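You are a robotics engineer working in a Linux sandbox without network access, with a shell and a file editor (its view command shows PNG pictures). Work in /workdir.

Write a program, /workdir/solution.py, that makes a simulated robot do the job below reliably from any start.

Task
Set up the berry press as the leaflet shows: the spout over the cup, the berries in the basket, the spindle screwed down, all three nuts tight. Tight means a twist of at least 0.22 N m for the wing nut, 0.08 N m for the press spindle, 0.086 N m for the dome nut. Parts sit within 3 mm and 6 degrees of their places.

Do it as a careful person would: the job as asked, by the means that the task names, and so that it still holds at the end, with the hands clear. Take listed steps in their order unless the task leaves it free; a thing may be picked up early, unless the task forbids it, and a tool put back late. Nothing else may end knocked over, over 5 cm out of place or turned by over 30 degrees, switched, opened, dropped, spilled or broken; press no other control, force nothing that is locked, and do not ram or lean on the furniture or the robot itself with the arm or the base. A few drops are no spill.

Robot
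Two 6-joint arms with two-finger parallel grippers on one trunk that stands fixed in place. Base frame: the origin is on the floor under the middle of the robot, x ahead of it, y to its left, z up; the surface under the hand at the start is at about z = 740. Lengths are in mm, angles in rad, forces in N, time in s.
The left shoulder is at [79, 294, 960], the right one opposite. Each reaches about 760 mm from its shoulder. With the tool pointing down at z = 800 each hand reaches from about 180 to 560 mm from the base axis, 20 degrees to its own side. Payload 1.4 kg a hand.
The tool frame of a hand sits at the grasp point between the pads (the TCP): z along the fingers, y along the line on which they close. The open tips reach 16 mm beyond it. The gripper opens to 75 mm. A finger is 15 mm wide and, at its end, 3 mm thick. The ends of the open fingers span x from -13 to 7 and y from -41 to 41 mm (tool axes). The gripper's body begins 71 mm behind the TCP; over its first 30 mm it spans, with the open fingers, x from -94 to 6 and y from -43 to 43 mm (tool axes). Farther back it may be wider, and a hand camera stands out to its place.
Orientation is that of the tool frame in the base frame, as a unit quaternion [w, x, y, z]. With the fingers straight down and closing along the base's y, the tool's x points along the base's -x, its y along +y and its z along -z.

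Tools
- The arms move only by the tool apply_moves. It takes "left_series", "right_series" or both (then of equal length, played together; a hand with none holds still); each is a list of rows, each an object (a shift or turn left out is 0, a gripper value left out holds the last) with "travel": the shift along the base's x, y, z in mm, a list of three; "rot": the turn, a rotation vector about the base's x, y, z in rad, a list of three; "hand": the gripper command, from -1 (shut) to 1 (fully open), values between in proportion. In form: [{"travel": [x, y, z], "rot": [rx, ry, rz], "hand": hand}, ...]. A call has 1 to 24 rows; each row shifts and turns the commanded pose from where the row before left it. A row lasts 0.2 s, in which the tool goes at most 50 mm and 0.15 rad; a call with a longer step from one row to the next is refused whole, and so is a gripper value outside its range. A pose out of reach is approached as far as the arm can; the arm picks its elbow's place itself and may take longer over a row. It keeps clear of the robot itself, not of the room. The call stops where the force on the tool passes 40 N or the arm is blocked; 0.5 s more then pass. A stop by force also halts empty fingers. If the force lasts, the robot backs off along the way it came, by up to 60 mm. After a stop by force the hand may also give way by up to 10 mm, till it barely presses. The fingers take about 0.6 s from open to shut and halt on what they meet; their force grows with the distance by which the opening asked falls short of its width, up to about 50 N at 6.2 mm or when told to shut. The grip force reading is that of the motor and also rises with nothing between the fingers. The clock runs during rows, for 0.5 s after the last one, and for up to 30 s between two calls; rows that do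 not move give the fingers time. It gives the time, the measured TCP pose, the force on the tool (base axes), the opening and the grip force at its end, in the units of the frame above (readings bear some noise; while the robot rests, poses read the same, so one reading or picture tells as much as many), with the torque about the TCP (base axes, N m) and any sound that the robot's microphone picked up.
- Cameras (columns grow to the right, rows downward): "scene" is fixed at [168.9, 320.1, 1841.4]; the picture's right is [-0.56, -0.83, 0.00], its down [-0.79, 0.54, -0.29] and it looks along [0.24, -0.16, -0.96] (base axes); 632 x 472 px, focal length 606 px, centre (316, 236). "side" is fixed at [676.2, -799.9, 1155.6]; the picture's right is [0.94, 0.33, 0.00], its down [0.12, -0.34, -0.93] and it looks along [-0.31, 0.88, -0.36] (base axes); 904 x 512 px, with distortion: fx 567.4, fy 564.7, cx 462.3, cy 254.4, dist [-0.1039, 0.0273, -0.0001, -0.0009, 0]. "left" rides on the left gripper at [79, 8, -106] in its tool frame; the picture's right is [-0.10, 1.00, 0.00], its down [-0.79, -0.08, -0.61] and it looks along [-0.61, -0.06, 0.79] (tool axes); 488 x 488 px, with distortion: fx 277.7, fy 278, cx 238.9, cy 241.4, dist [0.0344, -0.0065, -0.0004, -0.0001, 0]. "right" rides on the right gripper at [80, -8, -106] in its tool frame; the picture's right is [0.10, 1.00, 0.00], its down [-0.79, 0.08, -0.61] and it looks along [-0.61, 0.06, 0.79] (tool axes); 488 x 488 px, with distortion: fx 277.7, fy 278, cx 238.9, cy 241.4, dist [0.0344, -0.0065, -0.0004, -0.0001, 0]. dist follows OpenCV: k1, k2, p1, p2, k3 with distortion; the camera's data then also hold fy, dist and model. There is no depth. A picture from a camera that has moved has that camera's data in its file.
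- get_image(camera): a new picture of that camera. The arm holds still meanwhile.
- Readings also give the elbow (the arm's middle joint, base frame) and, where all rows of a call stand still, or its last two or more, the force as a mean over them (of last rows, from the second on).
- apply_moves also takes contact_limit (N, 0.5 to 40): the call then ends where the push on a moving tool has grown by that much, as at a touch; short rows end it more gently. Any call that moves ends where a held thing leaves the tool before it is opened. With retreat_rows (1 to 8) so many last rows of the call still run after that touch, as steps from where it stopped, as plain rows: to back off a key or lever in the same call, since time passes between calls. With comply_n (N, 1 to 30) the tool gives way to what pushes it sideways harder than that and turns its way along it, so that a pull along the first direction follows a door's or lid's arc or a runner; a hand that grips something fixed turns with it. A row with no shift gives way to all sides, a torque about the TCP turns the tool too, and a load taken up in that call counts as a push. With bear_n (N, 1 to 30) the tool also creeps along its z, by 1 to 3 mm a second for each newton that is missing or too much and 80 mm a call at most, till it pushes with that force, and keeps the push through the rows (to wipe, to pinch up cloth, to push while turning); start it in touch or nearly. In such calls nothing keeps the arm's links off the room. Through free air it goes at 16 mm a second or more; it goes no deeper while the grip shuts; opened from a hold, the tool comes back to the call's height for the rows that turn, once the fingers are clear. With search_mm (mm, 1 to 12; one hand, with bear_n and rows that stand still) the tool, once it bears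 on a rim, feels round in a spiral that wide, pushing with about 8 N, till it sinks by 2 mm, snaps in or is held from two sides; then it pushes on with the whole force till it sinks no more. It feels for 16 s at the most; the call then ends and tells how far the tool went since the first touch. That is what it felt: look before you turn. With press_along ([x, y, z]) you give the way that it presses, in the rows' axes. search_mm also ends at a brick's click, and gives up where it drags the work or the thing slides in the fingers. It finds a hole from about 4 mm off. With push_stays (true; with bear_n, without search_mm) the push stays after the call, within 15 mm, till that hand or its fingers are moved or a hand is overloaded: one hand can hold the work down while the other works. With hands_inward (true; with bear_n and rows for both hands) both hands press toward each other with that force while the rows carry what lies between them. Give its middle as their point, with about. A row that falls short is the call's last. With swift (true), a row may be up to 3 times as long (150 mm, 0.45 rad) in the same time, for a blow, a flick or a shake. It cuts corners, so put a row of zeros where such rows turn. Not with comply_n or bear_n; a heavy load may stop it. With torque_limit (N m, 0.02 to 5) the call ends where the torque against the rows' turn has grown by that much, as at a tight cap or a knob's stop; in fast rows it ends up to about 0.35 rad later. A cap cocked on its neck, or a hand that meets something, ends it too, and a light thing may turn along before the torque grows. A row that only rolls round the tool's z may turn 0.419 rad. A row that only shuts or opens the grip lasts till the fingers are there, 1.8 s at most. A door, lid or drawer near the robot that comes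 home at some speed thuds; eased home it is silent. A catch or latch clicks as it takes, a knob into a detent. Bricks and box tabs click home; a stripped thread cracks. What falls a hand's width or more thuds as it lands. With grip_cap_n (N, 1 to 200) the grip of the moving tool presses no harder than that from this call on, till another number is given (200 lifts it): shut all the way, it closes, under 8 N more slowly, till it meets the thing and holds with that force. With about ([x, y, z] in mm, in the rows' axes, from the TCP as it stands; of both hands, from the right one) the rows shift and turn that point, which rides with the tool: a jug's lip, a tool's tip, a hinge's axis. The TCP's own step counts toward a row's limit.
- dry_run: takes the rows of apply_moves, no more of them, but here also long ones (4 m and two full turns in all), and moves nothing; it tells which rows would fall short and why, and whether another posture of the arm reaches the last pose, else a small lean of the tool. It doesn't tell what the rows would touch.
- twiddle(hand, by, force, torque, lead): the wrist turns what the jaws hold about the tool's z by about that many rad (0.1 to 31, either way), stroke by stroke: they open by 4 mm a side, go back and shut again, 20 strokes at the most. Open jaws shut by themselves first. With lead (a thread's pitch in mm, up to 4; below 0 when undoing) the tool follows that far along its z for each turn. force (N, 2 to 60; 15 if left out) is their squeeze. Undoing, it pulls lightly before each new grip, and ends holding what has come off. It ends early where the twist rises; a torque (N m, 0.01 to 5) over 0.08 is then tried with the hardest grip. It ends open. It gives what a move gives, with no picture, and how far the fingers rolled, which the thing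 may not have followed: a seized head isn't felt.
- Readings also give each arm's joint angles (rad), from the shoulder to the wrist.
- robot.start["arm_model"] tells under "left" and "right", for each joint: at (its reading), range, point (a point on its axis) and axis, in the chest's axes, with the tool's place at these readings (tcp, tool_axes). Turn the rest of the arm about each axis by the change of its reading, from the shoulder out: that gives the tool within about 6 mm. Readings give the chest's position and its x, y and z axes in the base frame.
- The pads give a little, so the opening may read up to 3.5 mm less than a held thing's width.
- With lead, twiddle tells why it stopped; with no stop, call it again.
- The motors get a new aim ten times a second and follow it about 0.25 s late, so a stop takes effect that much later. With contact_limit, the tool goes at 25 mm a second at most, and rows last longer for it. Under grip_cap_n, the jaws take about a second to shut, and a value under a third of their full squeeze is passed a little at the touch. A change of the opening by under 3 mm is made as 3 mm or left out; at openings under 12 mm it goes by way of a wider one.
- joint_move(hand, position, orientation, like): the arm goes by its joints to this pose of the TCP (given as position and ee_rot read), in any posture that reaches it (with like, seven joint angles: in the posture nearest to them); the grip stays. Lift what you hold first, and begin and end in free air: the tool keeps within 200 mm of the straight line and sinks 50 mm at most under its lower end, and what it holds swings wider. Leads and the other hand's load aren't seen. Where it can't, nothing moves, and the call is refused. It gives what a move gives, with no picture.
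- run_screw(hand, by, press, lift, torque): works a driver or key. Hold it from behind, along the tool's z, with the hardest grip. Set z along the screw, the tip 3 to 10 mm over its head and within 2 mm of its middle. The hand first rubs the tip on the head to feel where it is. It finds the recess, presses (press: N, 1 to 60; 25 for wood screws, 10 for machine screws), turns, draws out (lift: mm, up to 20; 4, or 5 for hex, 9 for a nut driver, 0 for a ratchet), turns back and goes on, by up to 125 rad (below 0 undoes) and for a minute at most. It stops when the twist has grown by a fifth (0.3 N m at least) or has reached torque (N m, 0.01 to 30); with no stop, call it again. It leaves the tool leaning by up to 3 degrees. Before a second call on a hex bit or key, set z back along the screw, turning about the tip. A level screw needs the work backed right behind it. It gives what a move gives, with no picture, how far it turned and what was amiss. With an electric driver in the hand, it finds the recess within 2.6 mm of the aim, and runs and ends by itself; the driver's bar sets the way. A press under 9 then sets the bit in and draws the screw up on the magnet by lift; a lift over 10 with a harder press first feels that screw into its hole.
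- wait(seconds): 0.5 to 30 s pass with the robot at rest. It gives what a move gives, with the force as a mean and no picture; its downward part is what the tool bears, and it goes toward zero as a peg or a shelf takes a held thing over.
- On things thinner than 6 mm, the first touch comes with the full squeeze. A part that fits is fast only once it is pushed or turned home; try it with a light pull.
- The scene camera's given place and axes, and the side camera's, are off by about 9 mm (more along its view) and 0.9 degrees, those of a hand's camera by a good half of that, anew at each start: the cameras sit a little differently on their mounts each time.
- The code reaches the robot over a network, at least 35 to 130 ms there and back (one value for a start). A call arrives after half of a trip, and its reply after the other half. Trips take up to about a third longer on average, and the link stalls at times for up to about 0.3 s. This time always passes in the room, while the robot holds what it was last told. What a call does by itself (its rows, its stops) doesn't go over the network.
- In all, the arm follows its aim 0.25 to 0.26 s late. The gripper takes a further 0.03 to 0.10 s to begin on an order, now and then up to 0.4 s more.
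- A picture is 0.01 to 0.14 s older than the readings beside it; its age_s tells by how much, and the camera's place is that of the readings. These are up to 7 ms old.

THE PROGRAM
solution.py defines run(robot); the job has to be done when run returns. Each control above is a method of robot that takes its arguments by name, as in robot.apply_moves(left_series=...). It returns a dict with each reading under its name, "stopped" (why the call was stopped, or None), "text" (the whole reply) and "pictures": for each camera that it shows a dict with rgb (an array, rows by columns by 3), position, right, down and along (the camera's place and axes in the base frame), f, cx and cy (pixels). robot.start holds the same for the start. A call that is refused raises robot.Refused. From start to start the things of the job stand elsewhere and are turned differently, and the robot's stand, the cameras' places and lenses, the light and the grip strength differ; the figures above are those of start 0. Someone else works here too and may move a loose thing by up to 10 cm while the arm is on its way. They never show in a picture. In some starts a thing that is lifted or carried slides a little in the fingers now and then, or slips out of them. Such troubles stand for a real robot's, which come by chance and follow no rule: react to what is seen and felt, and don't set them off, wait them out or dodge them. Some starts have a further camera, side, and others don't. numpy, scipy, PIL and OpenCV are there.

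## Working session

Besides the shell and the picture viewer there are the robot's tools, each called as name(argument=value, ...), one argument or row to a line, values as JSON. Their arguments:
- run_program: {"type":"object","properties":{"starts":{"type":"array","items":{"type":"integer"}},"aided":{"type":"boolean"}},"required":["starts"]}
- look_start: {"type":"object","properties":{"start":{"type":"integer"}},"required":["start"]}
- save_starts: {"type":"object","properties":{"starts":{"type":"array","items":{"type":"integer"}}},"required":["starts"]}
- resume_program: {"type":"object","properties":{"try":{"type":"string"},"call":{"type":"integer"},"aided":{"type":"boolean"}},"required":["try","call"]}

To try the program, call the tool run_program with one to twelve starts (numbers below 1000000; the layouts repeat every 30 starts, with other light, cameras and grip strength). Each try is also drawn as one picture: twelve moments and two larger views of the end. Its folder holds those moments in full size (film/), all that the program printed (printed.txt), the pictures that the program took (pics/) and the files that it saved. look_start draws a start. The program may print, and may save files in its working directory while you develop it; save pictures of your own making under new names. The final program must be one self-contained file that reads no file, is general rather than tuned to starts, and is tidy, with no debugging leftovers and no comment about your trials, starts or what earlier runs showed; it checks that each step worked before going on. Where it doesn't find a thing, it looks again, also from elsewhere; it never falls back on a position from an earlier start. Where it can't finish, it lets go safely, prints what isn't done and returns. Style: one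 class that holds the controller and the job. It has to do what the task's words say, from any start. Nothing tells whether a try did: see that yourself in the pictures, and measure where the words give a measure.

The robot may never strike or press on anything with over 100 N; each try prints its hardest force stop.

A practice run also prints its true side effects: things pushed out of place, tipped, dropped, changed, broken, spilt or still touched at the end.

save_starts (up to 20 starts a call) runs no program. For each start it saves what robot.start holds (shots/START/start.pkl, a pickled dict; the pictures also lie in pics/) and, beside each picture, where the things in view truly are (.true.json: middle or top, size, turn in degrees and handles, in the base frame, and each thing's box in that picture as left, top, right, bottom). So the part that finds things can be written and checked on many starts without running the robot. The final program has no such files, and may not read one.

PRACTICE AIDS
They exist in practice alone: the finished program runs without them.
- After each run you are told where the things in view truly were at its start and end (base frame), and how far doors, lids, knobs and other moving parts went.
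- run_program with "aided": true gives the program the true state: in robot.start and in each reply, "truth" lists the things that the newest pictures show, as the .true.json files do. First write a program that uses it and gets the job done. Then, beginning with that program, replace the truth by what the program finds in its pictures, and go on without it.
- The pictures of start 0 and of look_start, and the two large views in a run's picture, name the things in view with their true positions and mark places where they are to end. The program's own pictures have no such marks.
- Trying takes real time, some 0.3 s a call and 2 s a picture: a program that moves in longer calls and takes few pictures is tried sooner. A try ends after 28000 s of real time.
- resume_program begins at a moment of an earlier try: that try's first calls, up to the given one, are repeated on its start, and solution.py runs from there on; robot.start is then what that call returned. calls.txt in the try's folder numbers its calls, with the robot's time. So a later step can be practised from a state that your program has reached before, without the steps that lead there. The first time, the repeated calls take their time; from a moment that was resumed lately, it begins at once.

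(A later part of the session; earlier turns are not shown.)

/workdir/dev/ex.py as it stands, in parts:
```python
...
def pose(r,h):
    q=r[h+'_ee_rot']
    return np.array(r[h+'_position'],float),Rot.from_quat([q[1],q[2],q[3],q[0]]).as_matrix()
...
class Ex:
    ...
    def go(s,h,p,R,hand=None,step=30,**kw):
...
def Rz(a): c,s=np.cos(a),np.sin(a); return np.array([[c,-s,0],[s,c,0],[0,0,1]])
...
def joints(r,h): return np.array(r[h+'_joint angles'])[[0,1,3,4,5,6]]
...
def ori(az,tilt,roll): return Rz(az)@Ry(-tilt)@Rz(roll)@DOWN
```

View /workdir/tmp/a.png

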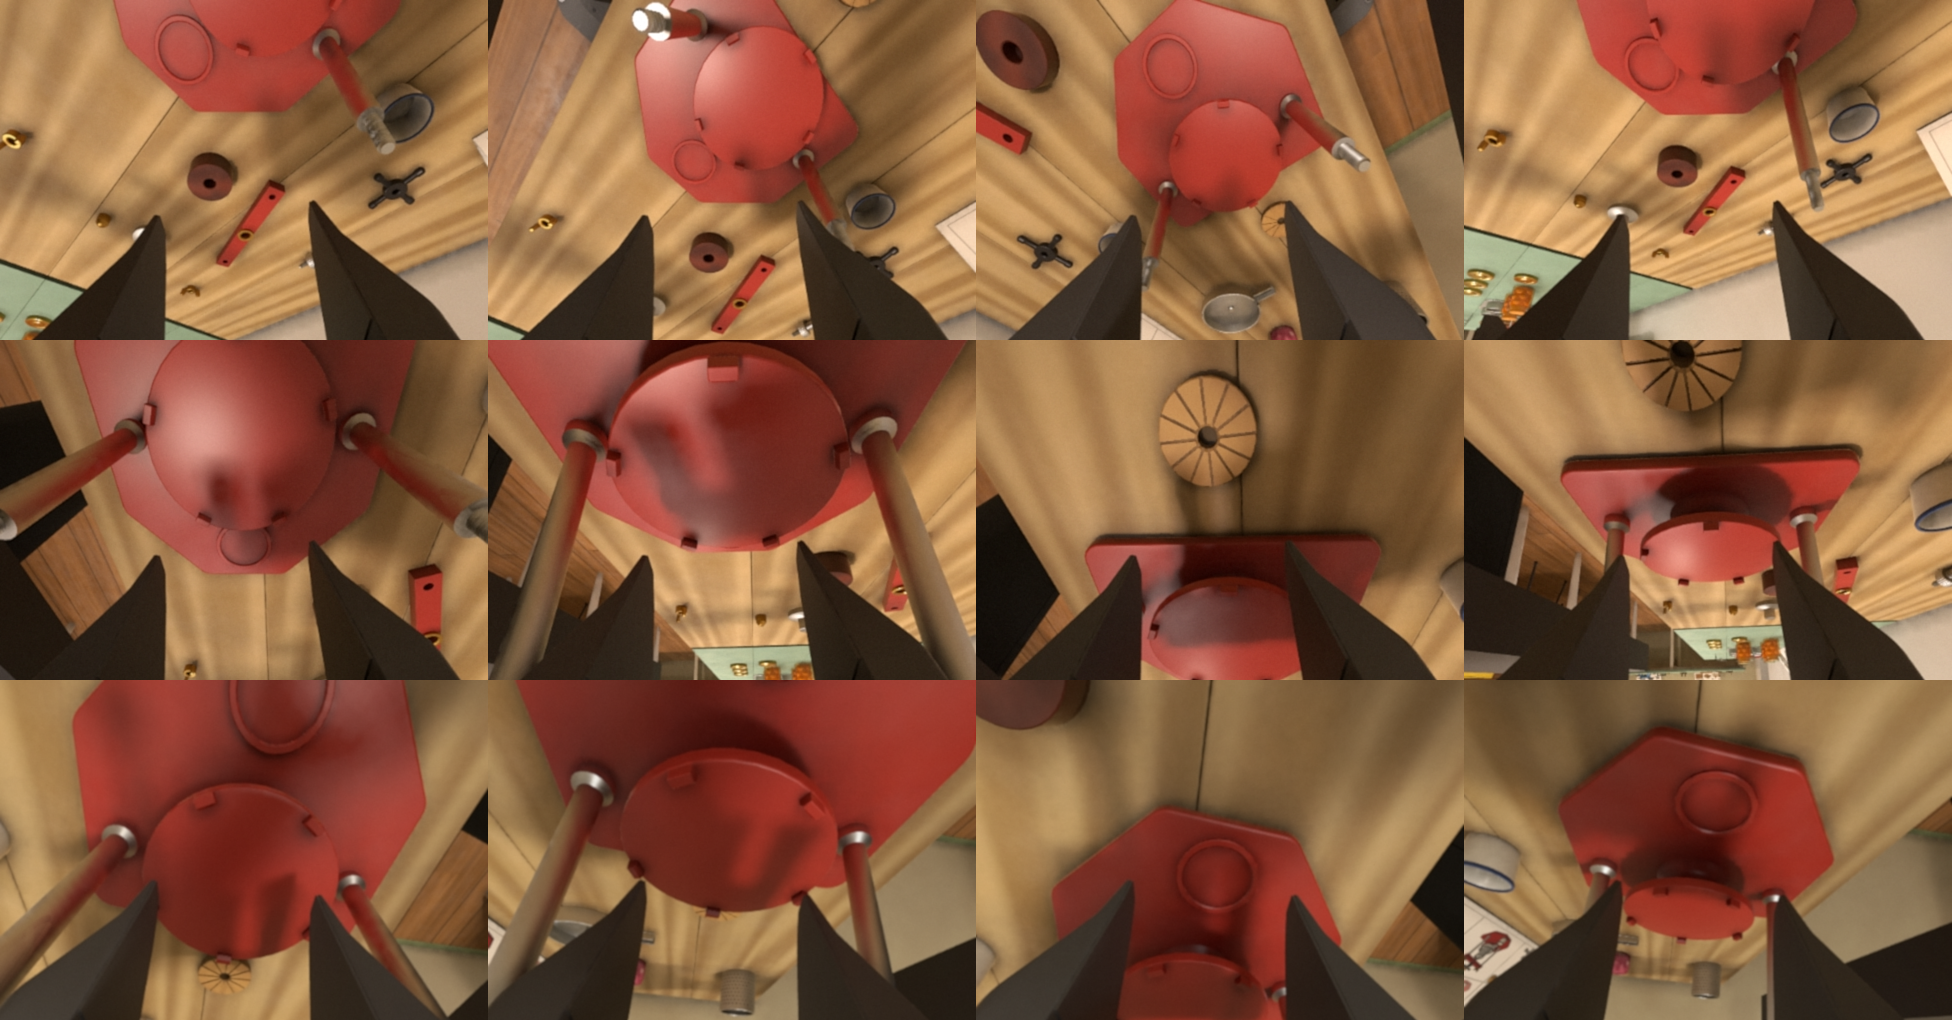

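```bash
cd /workdir; cat > solution.py <<'E'
import sys; sys.path.insert(0,'/workdir/dev')
from ex import *
def run(robot):
    e=Ex(robot)
    def goto(h,p,R,hand=None):
        e.go(h,p,R,hand)
        e.go(h,p,R)
    def fr():
        q=robot.get_image(camera='scene')
        print([(t['centre'],t['yaw'],t['tilt']) for t in q['truth'] if 'frame' in t['name']])
    h='right'
    R=ori(np.pi/2,0,0)
    goto(h,[349,-75,900],R,-1)
    goto(h,[349,-80,765],R,-1)
    r=robot.apply_moves(right_series=[{'travel':[0,0,-5]}]*4,contact_limit=4)
    print(r['right_position'],r['stopped'],r['right_contact_force'])
    r=robot.apply_moves(right_series=[{'travel':[0,0,3]}])
    print(r['right_position'],r['stopped'],r['right_contact_force'])
    for i in range(9):
        r=robot.apply_moves(right_series=[{'travel':[0,3,0]}]*4)
        print(r['right_position'],r['stopped'],r['right_contact_force'])
        if r['stopped']: break
    fr()
    r=robot.apply_moves(right_series=[{'travel':[0,-10,10]}]*4)
E
```

```text
(no output)
```

run_program(
  starts=[3],
  aided=true,
)

```text
start 3: the program ran to its end; ended at 21 s after 16 calls; force stops 0; side effects: none; picture: runs/007_start3/film.png
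truly, at the start (base frame, mm): berry press frame middle [349.0, 38.0, 830.0], turned -3.0 degrees; enamel juice cup middle [533.0, 85.0, 757.0], turned -149.0 degrees; spouted juice pan middle [486.0, 301.0, 750.0], turned -91.0 degrees; grooved drain disc middle [346.0, 197.0, 745.0], turned 151.0 degrees; perforated press basket middle [282.0, 436.0, 774.0], turned -135.0 degrees; muslin berry parcel middle [468.0, 419.0, 761.0], turned -73.0 degrees; pressing plate middle [450.0, -276.0, 756.0], turned 24.0 degrees; press yoke middle [547.0, -153.0, 750.0], turned 107.0 degrees; cross handle middle [637.0, 37.0, 745.0], turned 99.0 degrees; wing nut middle [590.0, -360.0, 750.0], turned 31.0 degrees; wing nut middle [252.0, -229.0, 750.0], turned -120.0 degrees; press spindle middle [680.0, -113.0, 751.0], turned 18.0 degrees; dome nut middle [378.0, -286.0, 750.0], turned 36.0 degrees; spindle holder middle [445.0, -110.0, 753.0], turned -90.0 degrees; leaflet middle [723.0, 338.0, 873.0], turned -89.0 degrees
truly, at the end (base frame, mm): berry press frame middle [356.0, 45.0, 830.0], turned 1.0 degrees; enamel juice cup middle [533.0, 85.0, 757.0], turned -149.0 degrees; spouted juice pan middle [486.0, 301.0, 750.0], turned -91.0 degrees; grooved drain disc middle [346.0, 197.0, 745.0], turned 151.0 degrees; perforated press basket middle [282.0, 436.0, 774.0], turned -135.0 degrees; muslin berry parcel middle [468.0, 419.0, 761.0], turned -73.0 degrees; pressing plate middle [450.0, -276.0, 756.0], turned 24.0 degrees; press yoke middle [547.0, -153.0, 750.0], turned 107.0 degrees; cross handle middle [637.0, 37.0, 745.0], turned 99.0 degrees; wing nut middle [590.0, -360.0, 750.0], turned 31.0 degrees; wing nut middle [252.0, -229.0, 750.0], turned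 -120.0 degrees; press spindle middle [680.0, -113.0, 751.0], turned 18.0 degrees; dome nut middle [378.0, -286.0, 750.0], turned 36.0 degrees; spindle holder middle [445.0, -110.0, 753.0], turned -90.0 degrees; leaflet middle [723.0, 338.0, 873.0], turned -89.0 degrees
go right [349 -75 900] err [-4.  -3.   0.7] [ 0.08  0.73 -0.65] F [-3.0, -3.1, -0.6] None
go right [349 -75 900] err [0.3 0.4 0.3] [-0.16  0.    0.  ] F [0.0, -0.8, -0.4] None
go right [349 -80 765] err [4.8 8.  4.9] [ 0.81 -0.97  0.32] F [-0.7, -2.0, 2.0] None
go right [349 -80 765] err [-1.4 -0.7 -1.9] [-0.16  0.    0.16] F [-1.7, -0.4, 1.5] None
[348.1, -79.7, 757.8] stopped in row 4 (right hand): the force on the tool changed by as much as was asked; the commanded pose now lies on the row's line, as far along as the tool got [-0.5, -0.1, 0.9]
[348.2, -80.0, 758.0] None [0.9, 0.9, -0.8]
[349.9, -69.2, 762.8] None [-2.4, -3.4, 1.7]
[348.6, -65.7, 763.6] None [-2.2, -4.9, 0.8]
[348.2, -63.9, 764.3] None [-0.4, -6.3, 0.5]
[347.8, -62.6, 765.1] None [-1.0, -7.7, 0.6]
[346.8, -59.5, 767.0] None [-1.1, -8.8, 1.5]
[343.3, -57.0, 769.7] None [-2.7, -12.7, 2.7]
[341.9, -54.6, 778.0] None [-5.2, -15.9, 3.8]
[335.6, -50.7, 787.4] stopped in row 4 (right hand): the arm was blocked (forearm on something outside); the commanded pose is now the measured one [1.0, 0.0, 0.3]
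[([356.0, 45.0, 830.0], 1.0, 0)]
```

```bash
cd /workdir; cat > dev/vis.py <<'E'
import numpy as np, cv2
from ex import *
class Cam:
    def __init__(s,p):
        s.p=np.array(p['position'],float);R=np.stack([p['right'],p['down'],p['along']],1)
        u,_,v=np.linalg.svd(R);s.R=u@v
        s.f=np.array([p['f'],p.get('fy',p['f'])]);s.c=np.array([p['cx'],p['cy']],float)
        s.k=np.array(p.get('dist',np.zeros(5)),float);s.rgb=p['rgb']
    def local(s,Y):
        z=np.maximum(Y[...,2],1e-3);x=Y[...,0]/z;y=Y[...,1]/z;r=np.minimum(x*x+y*y,3)
        k1,k2,p1,p2,k3=s.k;g=1+r*(k1+r*(k2+r*k3))
        return np.stack([x*g+2*p1*x*y+p2*(r+2*x*x),y*g+p1*(r+2*y*y)+2*p2*x*y],-1)*s.f+s.c
    def proj(s,X): return s.local((np.asarray(X,float)-s.p)@s.R)
    def ray(s,uv):
        uv=np.asarray(uv,float);K=np.array([[s.f[0],0,s.c[0]],[0,s.f[1],s.c[1]],[0,0,1]])
        n=cv2.undistortPoints(uv.reshape(-1,1,2),K,s.k).reshape(uv.shape)
        return np.concatenate([n,np.ones(uv.shape[:-1]+(1,))],-1)@s.R.T
    def on(s,uv,z):
        d=s.ray(uv);return s.p+d*((z-s.p[2])/d[...,2])[...,None]
    def rect(s,c,yaw,half,res,z):
        a=np.arange(-half,half,res);u,v=np.meshgrid(a,-a)
        X=np.stack([u,v,0*u],-1)@Rz(yaw).T+[c[0],c[1],z]
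        m=s.proj(X).astype(np.float32)
        return cv2.remap(s.rgb,m[...,0],m[...,1],cv2.INTER_CUBIC)
E
python3 - <<'E'
import sys; sys.path.insert(0,'/workdir/dev')
from vis import *
L=pickle.load(open('runs/006_start3/log.pkl','rb'))[1:]
ims=[]
for i in (4,17,24):
    c=Cam(L[i][2]['pictures'][L[i][1]])
    im=c.rect([349,38],np.radians(-3),130,0.42,750)[:,:,::-1].copy()
    for k in range(-120,121,20):
        j=int((k+130)/0.42);cv2.line(im,(j,0),(j,620),(255,255,0) if k==0 else (128,128,128),1);cv2.line(im,(0,j),(620,j),(255,255,0) if k==0 else (128,128,128),1)
    ims.append(im)
cv2.imwrite('tmp/a.png',np.hstack(ims))
E
```

```text
(no output)
```

View /workdir/tmp/a.png

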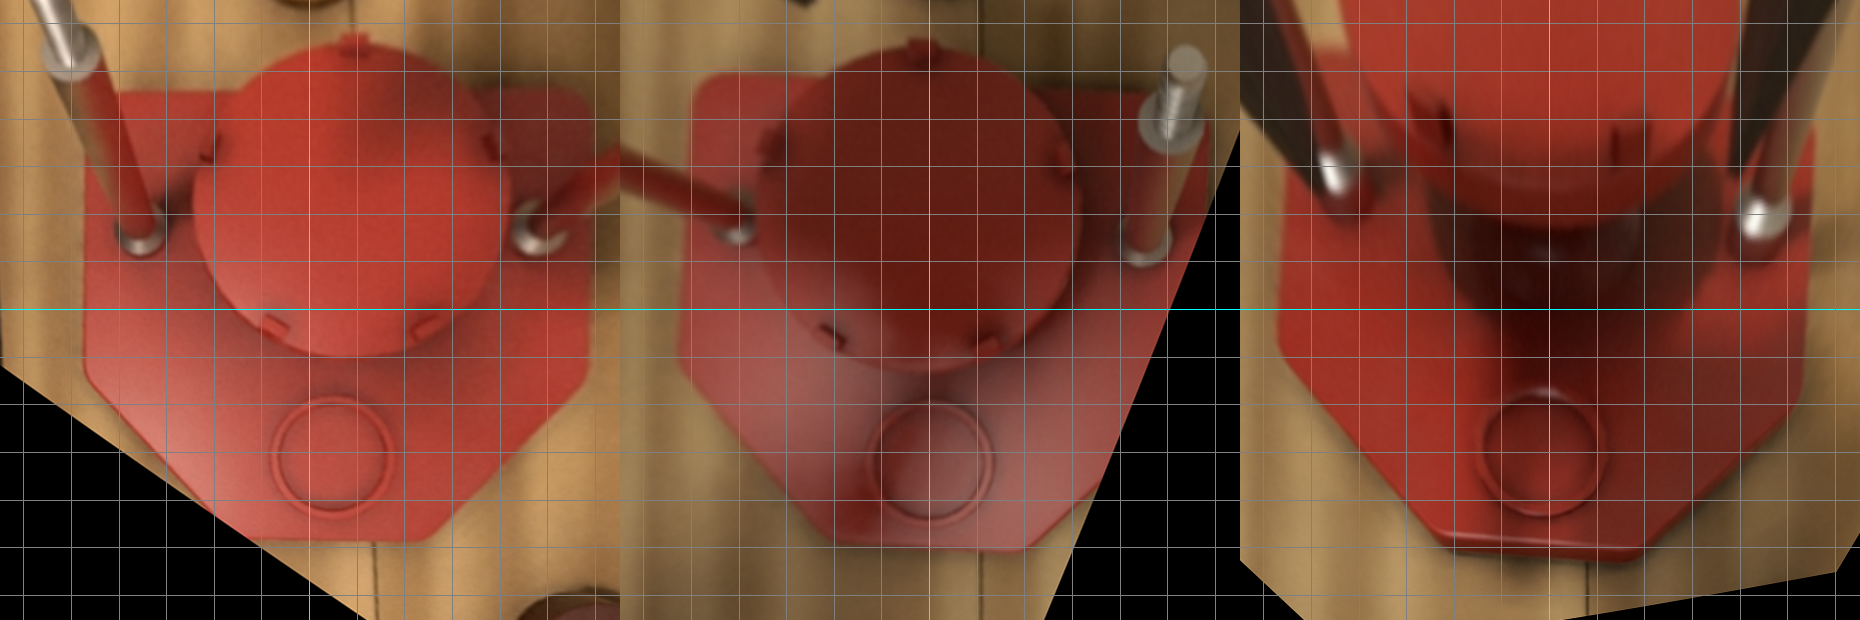

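```bash
cd /workdir
cat > dev/geo.py <<'E'
import numpy as np, cv2
from scipy.spatial import ConvexHull
from vis import *
def T4(R=np.eye(3),p=(0,0,0)):
    T=np.eye(4);T[:3,:3]=R;T[:3,3]=p;return T
def ap(T,X): return np.asarray(X,float)@T[:3,:3].T+T[:3,3]
inv=np.linalg.inv
def unit(v): return v/np.maximum(np.linalg.norm(v,axis=-1,keepdims=True),1e-9)
class Lathe:
    """profile: list of (r,z[,w]); w = weight of circle at this vertex (default 1)"""
    def __init__(s,prof,T=np.eye(4),sil=1,step=2.0):
        s.pr=np.array([(p[0],p[1],p[2] if len(p)>2 else 1) for p in prof],float);s.T=T;s.Ti=inv(T);s.sil=sil;s.step=step
    def edges(s,eye):
        e=ap(s.Ti,eye);P=[];D=[];W=[]
        for r,z,w in s.pr:
            if r>0 and w>0:
                n=int(np.clip(2*np.pi*r/s.step+0.37,16,90));a=np.arange(n)*2*np.pi/n
                P.append(np.stack([r*np.cos(a),r*np.sin(a),z+0*a],1));D.append(np.stack([-np.sin(a),np.cos(a),0*a],1));W.append(np.full(n,w))
        rho=np.hypot(e[0],e[1])+1e-9;ph=np.arctan2(e[1],e[0])
        for (r0,z0,_),(r1,z1,_) in zip(s.pr[:-1],s.pr[1:]):
            if z1-z0>0.9 and s.sil:
                k=(r1-r0)/(z1-z0);c=(r0+k*(e[2]-z0))/rho
                if abs(c)<1:
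                    n=int(np.hypot(r1-r0,z1-z0)/s.step+1.37);t=(np.arange(n)+0.5)/n
                    for a in (ph+np.arccos(c),ph-np.arccos(c)):
                        u=np.array([np.cos(a),np.sin(a),0]);p0=u*r0+[0,0,z0];p1=u*r1+[0,0,z1]
                        P.append(p0+t[:,None]*(p1-p0));D.append(np.tile(unit(p1-p0),(n,1)));W.append(np.full(n,s.sil))
        if not P: return np.zeros((0,3)),np.zeros((0,3)),np.zeros(0)
        return ap(s.T,np.vstack(P)),np.vstack(D)@s.T[:3,:3].T,np.concatenate(W)
    def hides(s,X,eye):
        X=ap(s.Ti,X);d=ap(s.Ti,eye)-X;L=np.linalg.norm(d,axis=1);d=d/L[:,None];hit=np.zeros(len(X),bool)
        x,y,z=X.T;dx,dy,dz=d.T
        with np.errstate(all='ignore'):
          for (r0,z0,_),(r1,z1,_) in zip(s.pr[:-1],s.pr[1:]):
            if abs(z1-z0)<1e-6:
                t=(z0-z)/dz;r=np.hypot(x+t*dx,y+t*dy)
                hit|=(t>0.3)&(t<L)&(r>=min(r0,r1))&(r<=max(r0,r1))
            else:
                k=(r1-r0)/(z1-z0);a=r0+k*(z-z0);b=k*dz
                A=dx*dx+dy*dy-b*b;B=x*dx+y*dy-a*b;q=np.sqrt(B*B-A*(x*x+y*y-a*a))
                for t in ((-B-q)/A,(-B+q)/A):
                    h=z+t*dz;hit|=(t>0.3)&(t<L)&(h>=min(z0,z1))&(h<=max(z0,z1))
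        return hit
class Hull:
    """convex solid; lines: list of (a,b,w)"""
    def __init__(s,pts,lines=(),step=3.0,trim=0):
        s.eq=np.unique(ConvexHull(np.array(pts,float)).equations.round(7),axis=0);P=[np.zeros((0,3))];D=[np.zeros((0,3))];W=[np.zeros(0)]
        for a,b,w in lines:
            a=np.array(a,float);b=np.array(b,float);u=unit(b-a);a=a+u*trim;b=b-u*trim
            n=int(np.linalg.norm(b-a)/step+1.37);t=(np.arange(n)+0.5)/n
            P.append(a+t[:,None]*(b-a));D.append(np.tile(u,(n,1)));W.append(np.full(n,w))
        s.E=np.vstack(P),np.vstack(D),np.concatenate(W)
    def edges(s,eye): return s.E
    def hides(s,X,eye):
        d=eye-X;L=np.linalg.norm(d,axis=1);d=d/L[:,None]
        num=-(X@s.eq[:,:3].T+s.eq[:,3])-0.02;den=d@s.eq[:,:3].T
        den=np.where(np.abs(den)<1e-9,1e-9,den);t=num/den
        t1=np.minimum(np.where(den>0,t,1e9).min(1),L);t0=np.maximum(np.where(den<0,t,-1e9).max(1),0)
        return t1-t0>0.2
def prism(poly,z0,z1,T=np.eye(4),w=(1,1,0),**kw):
    lo=ap(T,[(x,y,z0) for x,y in poly]);hi=ap(T,[(x,y,z1) for x,y in poly]);n=len(poly)
    L=[(q[i],q[(i+1)%n],ww) for q,ww in((lo,w[0]),(hi,w[1])) for i in range(n) if ww]+[(lo[i],hi[i],w[2]) for i in range(n) if w[2]]
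    return Hull(np.vstack([lo,hi]),L,**kw)
def box(x0,x1,y0,y1): return [(x0,y0),(x1,y0),(x1,y1),(x0,y1)]
def edges(model,eye):
    E=[m.edges(eye) for m in model];return [np.concatenate([e[i] for e in E]) for i in range(3)]
def hidden(model,X,eye):
    h=np.zeros(len(X),bool)
    for m in model: h|=m.hides(X,eye)
    return h
def prep(cam,blur=0.6):
    im=cv2.GaussianBlur(cam.rgb.astype(np.float32),(0,0),blur)
    return im
def profiles(im,uv,n,R,dt=0.5):
    s=np.arange(-R-0.5,R+0.51,dt);t=np.stack([-n[:,1],n[:,0]],1);acc=0
    for k in (-1.2,0,1.2):
        m=(uv[:,None]+s[None,:,None]*n[:,None]+k*t[:,None]).astype(np.float32)
        acc=acc+cv2.remap(im,m[...,0],m[...,1],cv2.INTER_LINEAR,borderMode=cv2.BORDER_REPLICATE)/3
    g=acc[:,2:]-acc[:,:-2];mid=acc[:,1:-1]
    lum=mid.mean(2,keepdims=True);rel=g/(mid.mean(1,keepdims=True)+15)
    m=rel.mean(2);chroma=rel-m[...,None]
    return s[1:-1],np.sqrt(m*m+3*(chroma**2).sum(2))
def match(im,uv,n,R,sig):
    s,g=profiles(im,uv,n,R)
    pk=np.zeros_like(g);c=g[:,1:-1];pk[:,1:-1]=np.where((c>=g[:,:-2])&(c>g[:,2:]),c,0)
    sc=pk/(pk+0.12)*np.exp(-0.5*(s/sig)**2);j=np.clip(sc.argmax(1),1,len(s)-2);i=np.arange(len(uv))
    a,b,c=g[i,j-1],g[i,j],g[i,j+1];off=s[j]+0.25*np.clip((a-c)/np.minimum(a-2*b+c,-1e-6),-1,1)
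    b=pk[i,j];return off,b*b/(b*b+0.07**2)
def view(cam,model,T,occ=None,E=None):
    """visible edge samples: model pts, uv, normals, weights, index"""
    eye=ap(inv(T),cam.p);P,D,W=edges(model,eye)
    X=ap(T,P);uv=cam.proj(X);t=cam.proj(ap(T,P+0.2*D))-uv;ln=np.linalg.norm(t,axis=1)
    H,Wd=cam.rgb.shape[:2]
    k=((X-cam.p)@cam.R[:,2]>15)&(uv>3).all(1)&(uv[:,0]<Wd-4)&(uv[:,1]<H-4)&(ln>1e-3)
    k[k]=~hidden(model,P[k],eye)
    if occ is not None and k.any(): k[k]=~occ(X[k],uv[k])
    t=t[k]/ln[k,None]
    return P[k],uv[k],np.stack([t[:,1],-t[:,0]],1),W[k]*np.minimum(ln[k]*5,1.0),k
def draw(cam,items,sc=3,crop=None,gain=1.0):
    im=cv2.resize(np.clip(cam.rgb[:,:,::-1]*float(gain),0,255).astype(np.uint8),None,fx=sc,fy=sc,interpolation=cv2.INTER_CUBIC)
    for uv,col in items:
        for u,v in uv: cv2.circle(im,(int(((u+0.5)*sc-0.5)*16),int(((v+0.5)*sc-0.5)*16)),10,col,-1,cv2.LINE_AA,4)
    if crop is not None:
        (u,v),h=crop;im=cv2.getRectSubPix(im,(int(2*h*sc),int(2*h*sc)),(float(int(u*sc)),float(int(v*sc))))
    return im
def tile(ims,out,cols):
    ims=list(ims)
    while len(ims)%cols: ims.append(np.zeros_like(ims[0]))
    cv2.imwrite(out,np.vstack([np.hstack(ims[i:i+cols]) for i in range(0,len(ims),cols)]))
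def bump(T,x):
    """shift x[:3] (world), rotate x[3:] about the model origin (world axes)"""
    return T4(rv(x[3:])@T[:3,:3],T[:3,3]+x[:3])
def jac(cam,T,P,n):
    X=ap(T,P);uv=cam.proj(X);G=np.stack([((cam.proj(X+0.01*e)-uv)*n).sum(1)/0.01 for e in np.eye(3)],1)
    return np.hstack([G,np.cross(X-T[:3,3],G)])
def fit(cam,model,T,sd,occ=None,sigs=(8,5,3,2,1.5,1.2,1.0,1.0),im=None):
    im=prep(cam) if im is None else im;T0=T;Pr=np.diag(1/np.array(sd,float)**2)
    for sig in sigs:
        P,uv,n,w,_=view(cam,model,T,occ)
        if len(P)<6: return T,0
        off,q=match(im,uv,n,np.ceil(2.2*sig),sig);J=jac(cam,T,P,n)
        x0=np.r_[T[:3,3]-T0[:3,3],lg(T[:3,:3]@T0[:3,:3].T)];x=np.zeros(6)
        for it in range(5):
            r=off-J@x;u=w*q/(1+(r/(0.5*sig))**2)**(1 if it<2 else 1.5)/(0.5*sig)**2/3
            x=np.linalg.solve((J*u[:,None]).T@J+Pr,(J*u[:,None]).T@off-Pr@x0)
        T=bump(T,x)
    return T,(w*q*np.exp(-0.5*(r/0.8)**2)).sum()/w.sum()
def darkocc(cam):
    g=cv2.GaussianBlur(cam.rgb,(0,0),1.5).astype(int);m=((g[...,0]-g[...,2]<0.42*g[...,0])&(g.max(2)<95)).astype(np.uint8);m[:195]=0
    n,lab=cv2.connectedComponents(m);keep=np.unique(lab[400]);m=(np.isin(lab,keep[keep>0])).astype(np.uint8);m[335:]=1
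    m=cv2.dilate(m,np.ones((9,9),np.uint8))
    return lambda X,uv:m[uv[:,1].astype(int),uv[:,0].astype(int)]>0
def calib(make,par,obs,fixed=(),iters=10,sd=(20,20,20,.1,.1,.1),sigs=None,psd=3.0):
    """obs: list of [cam,T,occ]; refines par (dict) and the poses"""
    names=[k for k in par if k not in fixed];p0=dict(par);T0=[o[1] for o in obs];ims=[prep(o[0]) for o in obs]
    for it in range(iters):
        sig=sigs[it] if sigs else max(1.0,3*0.75**it);m=make(par);ms=[make({**par,k:par[k]+1e-3}) for k in names];rows=[];N=len(names)
        for i,(cam,T,occ) in enumerate(obs):
            P,uv,n,w,k=view(cam,m,T,occ);off,q=match(ims[i],uv,n,np.ceil(2.2*sig),sig);J=np.zeros((len(P),N+6*len(obs)))
            J[:,N+6*i:N+6*i+6]=jac(cam,T,P,n);eye=ap(inv(T),cam.p)
            for j,mm in enumerate(ms):
                Q=edges(mm,eye)[0]
                if len(Q)==len(k): J[:,j]=((cam.proj(ap(T,Q[k]))-uv)*n).sum(1)/1e-3
            rows.append((J,off,w*q))
        J,off,w=[np.concatenate([r[i] for r in rows]) for i in range(3)]
        Pr=1/np.r_[np.full(N,psd),np.tile(sd,len(obs))]**2
        x0=np.r_[[par[k]-p0[k] for k in names],np.concatenate([np.r_[o[1][:3,3]-t[:3,3],lg(o[1][:3,:3]@t[:3,:3].T)] for o,t in zip(obs,T0)])];x=0*x0
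        for _ in range(5):
            r=off-J@x;u=w/(1+(r/(0.5*sig))**2)**1.5/(0.5*sig)**2/3;H=(J*u[:,None]).T@J+np.diag(Pr);x=np.linalg.solve(H,(J*u[:,None]).T@off-Pr*x0)
        for j,k in enumerate(names): par[k]+=x[j]
        for i,o in enumerate(obs): o[1]=bump(o[1],x[N+6*i:N+6*i+6])
    C=np.sqrt(np.diag(np.linalg.inv(H)))
    print(' '.join(f'{k}={par[k]:.2f}({C[j]:.2f})' for j,k in enumerate(names)),'| inl %.2f medres %.2f'%((w*(abs(r)<1)).sum()/w.sum(),np.median(abs(r[w>0.3]))))
    return par
E
cat > dev/cal_frame.py <<'E'
import sys; sys.path.insert(0,'/workdir/dev')
from geo import *
def frame(p):
    g=type('o',(),p)
    poly=[(-g.hw,g.back),(-g.hw,g.cy),(-g.fw,g.back-g.len),(g.fw,g.back-g.len),(g.hw,g.cy),(g.hw,g.back)]
    M=[prism(poly,g.zb,g.zt,w=(0.5,1,0),trim=12,step=4)]
    M.append(Lathe([(g.ro,g.zt,0.5),(g.ro,g.zr),(g.ri,g.zr),(g.ri,g.zt,0.5)],T4(p=(0,g.ry,0)),sil=0,step=3))
    M.append(Lathe([(30,g.zt,0),(30,g.p0,0),(g.pr,g.p0,0.5),(g.pr,g.p1),(0,g.p1)],sil=0))
    for k in range(5): M.append(prism(box(-g.lw,g.lw,g.li,g.lo),g.p1,g.lz,T4(Rz(k*2*np.pi/5)),w=(0.3,0.6,0),step=2))
    for s in (-1,1):
        M.append(Lathe([(g.fr,g.zt,0),(g.fr,g.f1,0.5),(g.r,g.f2,0.3),(g.r,g.sh),(g.sr,g.sh,0.3),(g.sr,g.top),(0,g.top)],T4(p=(s*g.px,0,0)),step=3))
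    return M
par=dict(hw=105,back=62,cy=-60,fw=42,len=188,zb=0.5,zt=10,ro=26.5,ri=23,zr=13,ry=-93,p0=44,p1=50,pr=56,lw=5,li=51,lo=56,lz=55,fr=10,f1=14,f2=18,r=7,sh=155,sr=4,top=181,px=82)
if __name__=='__main__':
    L=pickle.load(open('runs/006_start3/log.pkl','rb'))[1:-2]
    obs=[];Rf=Rz(np.radians(-3));T=T4(Rf,np.array([349,38,740])+Rf@[0,32,0])
    for l in L:
        c=Cam(l[2]['pictures'][l[1]]);oc=darkocc(c);m=frame(par)
        t,s=fit(c,[m[0],m[1],m[2],m[-1],m[-2]],T,(15,15,10,.04,.04,.04),oc,sigs=(20,15,10,8,5,4,3,2,2));obs.append([c,t,oc]);print('%.2f'%s,end=' ')
    tile([draw(c,[(view(c,frame(par),t,oc)[1],(0,255,0))],1.0)[:330] for c,t,oc in obs[:16]],'tmp/a.png',4)
E
python3 dev/cal_frame.py
```

```text
0.50 0.45 0.45 0.47 0.44 0.52 0.52 0.50 0.51 0.49 0.52 0.34 0.43 0.49 0.43 0.39 0.40 0.42 0.46 0.46 0.43 0.44 0.54 0.39 0.36 
```

View /workdir/tmp/a.png

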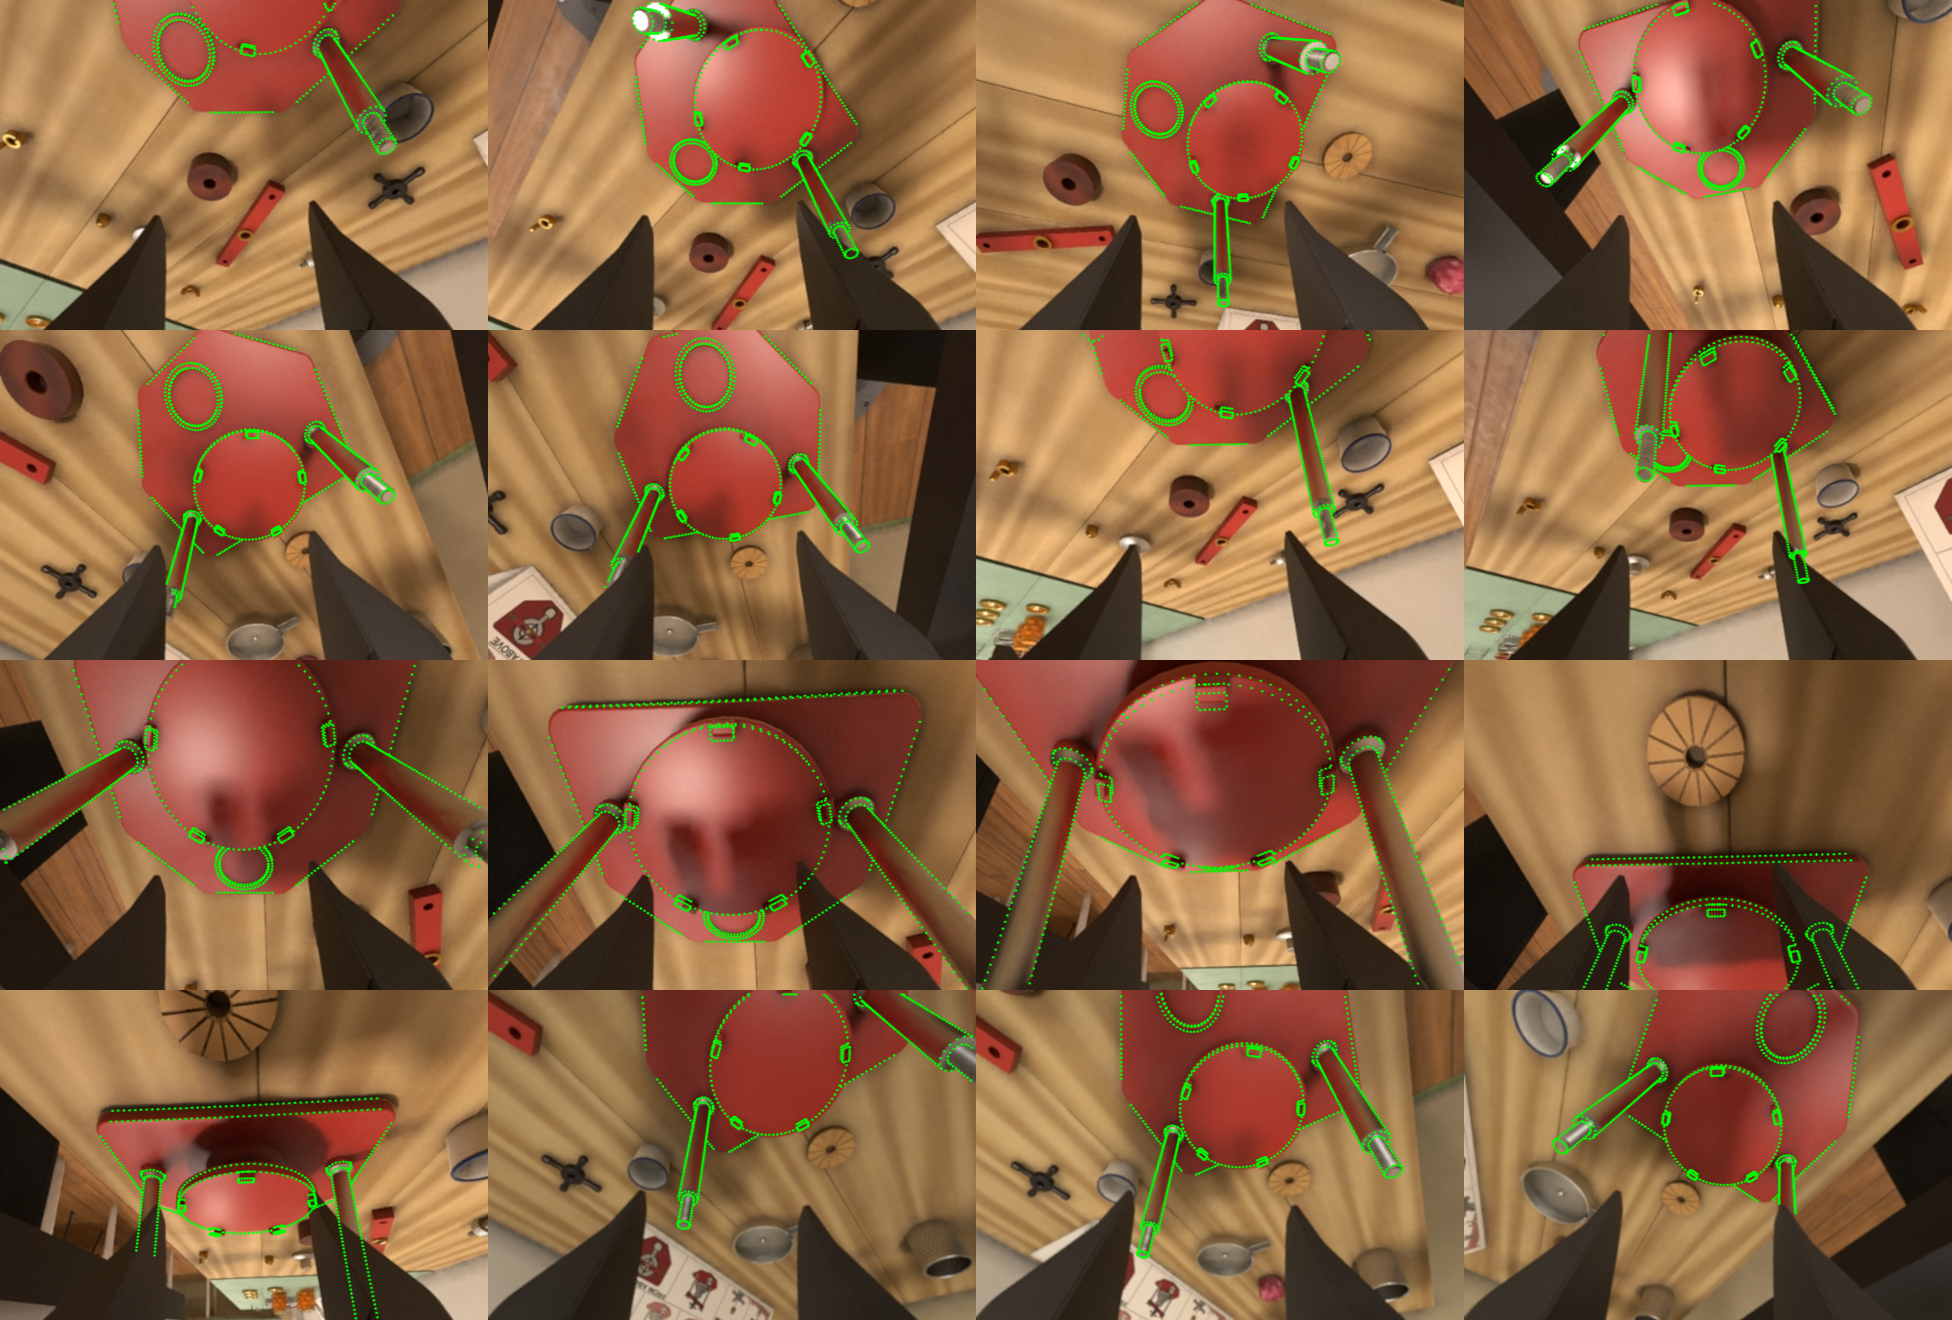

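```bash
cd /workdir; cat >> dev/cal_frame.py <<'E'
    print()
    calib(frame,par,obs,fixed=('hw','zb'),iters=16,sigs=[4,4,3,3,3,2.5,2,2,1.5,1.5,1.2,1,1,1,1,1],psd=6)
    for l,(c,t,oc) in zip(L,obs):
        # true camera pose = T * inv(t) * read
        D=T@inv(t);p,R=pose(l[3],l[1]);print(l[1],joints(l[3],l[1]),'dTCP',(ap(D,p)-p).round(1),'dR',np.degrees(lg(D[:3,:3])).round(1))
    pickle.dump((par,[o[1] for o in obs]),open('tmp/frame_cal.pkl','wb'))
    tile([draw(c,[(view(c,frame(par),t,oc)[1],(0,255,0))],2.0)[:600] for c,t,oc in [obs[i] for i in (3,10,14,22)]],'tmp/a.png',2)
E
time python3 dev/cal_frame.py
```

```text
0.50 0.45 0.45 0.47 0.44 0.52 0.52 0.50 0.51 0.49 0.52 0.34 0.43 0.49 0.43 0.39 0.40 0.42 0.46 0.46 0.43 0.44 0.54 0.39 0.36 
back=59.88(0.06) cy=-60.21(0.17) fw=40.24(0.15) len=188.02(0.12) zt=8.45(0.16) ro=22.73(0.04) ri=22.73(0.04) zr=12.28(0.18) ry=-93.13(0.07) p0=42.09(0.20) p1=48.98(0.17) pr=56.98(0.04) lw=4.89(0.09) li=52.65(0.06) lo=56.57(0.07) lz=55.34(0.18) fr=11.00(0.04) f1=17.21(0.20) f2=21.97(0.27) r=6.92(0.01) sh=149.83(0.20) sr=3.91(0.03) top=177.93(0.21) px=80.41(0.05) | inl 0.90 medres 0.23
left [0.74 0.73 0.89 1.31 1.57 0.  ] dTCP [ 3.6  2.7 -6.2] dR [-0.8  2.   0.3]
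left [ 0.73  0.68  1.    1.47  1.57 -0.01] dTCP [ 2.6  0.2 -6.6] dR [-1.   1.9  0.7]
left [0.65 0.56 1.17 1.4  1.57 0.96] dTCP [ 0.6  2.8 -3.9] dR [-0.8  2.   0.6]
left [ 0.83  0.57  1.16  1.41  1.56 -0.96] dTCP [ 1.6  0.7 -7.9] dR [-1.1  2.4  1.1]
left [0.62 0.44 1.37 1.33 1.57 1.63] dTCP [-1.2  3.4 -3.7] dR [-0.6  2.3  0.6]
left [0.63 0.37 1.46 1.31 1.58 2.05] dTCP [-1.5  3.8 -3.8] dR [-0.7  2.5  0.8]
left [0.74 0.21 1.66 0.82 1.57 0.  ] dTCP [ 2.2  3.2 -6.1] dR [-0.6  1.8 -0.1]
left [ 0.74 -0.01  1.92  0.81  1.57 -0.  ] dTCP [ 0.8  1.4 -5.2] dR [-0.7  1.7 -0.4]
left [ 0.83  0.67  1.35  1.14  1.57 -0.74] dTCP [ 2.7  2.7 -7.6] dR [-1.2  2.3  1.1]
left [ 0.78  0.62  1.58  0.94  1.57 -0.8 ] dTCP [ 1.6  1.2 -7.8] dR [-1.3  2.2  0.8]
left [ 0.63  0.38  1.95  0.55  1.23 -0.89] dTCP [ 1.1  0.6 -4.3] dR [-1.4  1.9  0. ]
left [ 0.59  0.46  1.94  0.74  1.57 -0.98] dTCP [ 0.8  0.1 -6.1] dR [-2.2  2.   0.5]
left [ 0.32  0.24  2.16  0.57  1.07 -1.21] dTCP [ 1.8 -1.6 -1.2] dR [-2.6  1.3  0.3]
right [0.83 0.96 0.46 1.51 1.57 0.05] dTCP [  4.4   2.9 -11.6] dR [-1.  -1.1  3.2]
right [0.86 0.69 0.97 1.28 1.57 0.  ] dTCP [  4.    3.4 -12.1] dR [-1.  -1.1  3.2]
right [ 0.95  0.59  1.14  1.2   1.59 -0.96] dTCP [ -1.3   5.1 -12.8] dR [-0.5 -0.6  3.3]
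right [0.78 0.59 1.15 1.2  1.55 0.96] dTCP [  4.   -0.7 -12. ] dR [-1.7 -1.1  3.5]
right [ 0.97  0.72  0.95  1.49  1.57 -1.64] dTCP [ -5.3   1.7 -13.8] dR [-0.   0.4  3.2]
right [ 0.96  0.62  1.11  1.43  1.58 -2.05] dTCP [ -6.8   0.3 -13.5] dR [-0.2  0.5  3.3]
right [0.87 0.43 1.37 0.9  1.58 0.  ] dTCP [  2.7   6.3 -10.2] dR [-1.5 -1.6  3.4]
right [0.86 0.19 1.7  0.82 1.58 0.  ] dTCP [ 4.9  4.2 -8.9] dR [-1.5 -1.8  3. ]
right [ 0.95  1.02  0.86  1.25  1.58 -0.62] dTCP [  1.4   2.9 -14. ] dR [-0.2 -0.3  3.4]
right [ 0.85  0.64  1.55  0.61  1.29 -0.67] dTCP [ -0.2   6.9 -11. ] dR [-0.3 -1.9  3.1]
right [ 0.82  0.73  1.51  0.91  1.57 -0.75] dTCP [  0.1   5.1 -12.6] dR [ 0.4 -0.7  3.5]
right [ 0.63  0.38  1.97  0.47  1.15 -0.87] dTCP [ 0.6  7.1 -8. ] dR [-0.2 -2.   3. ]
real	0m17.184s
user	0m20.354s
sys	0m0.298s
```

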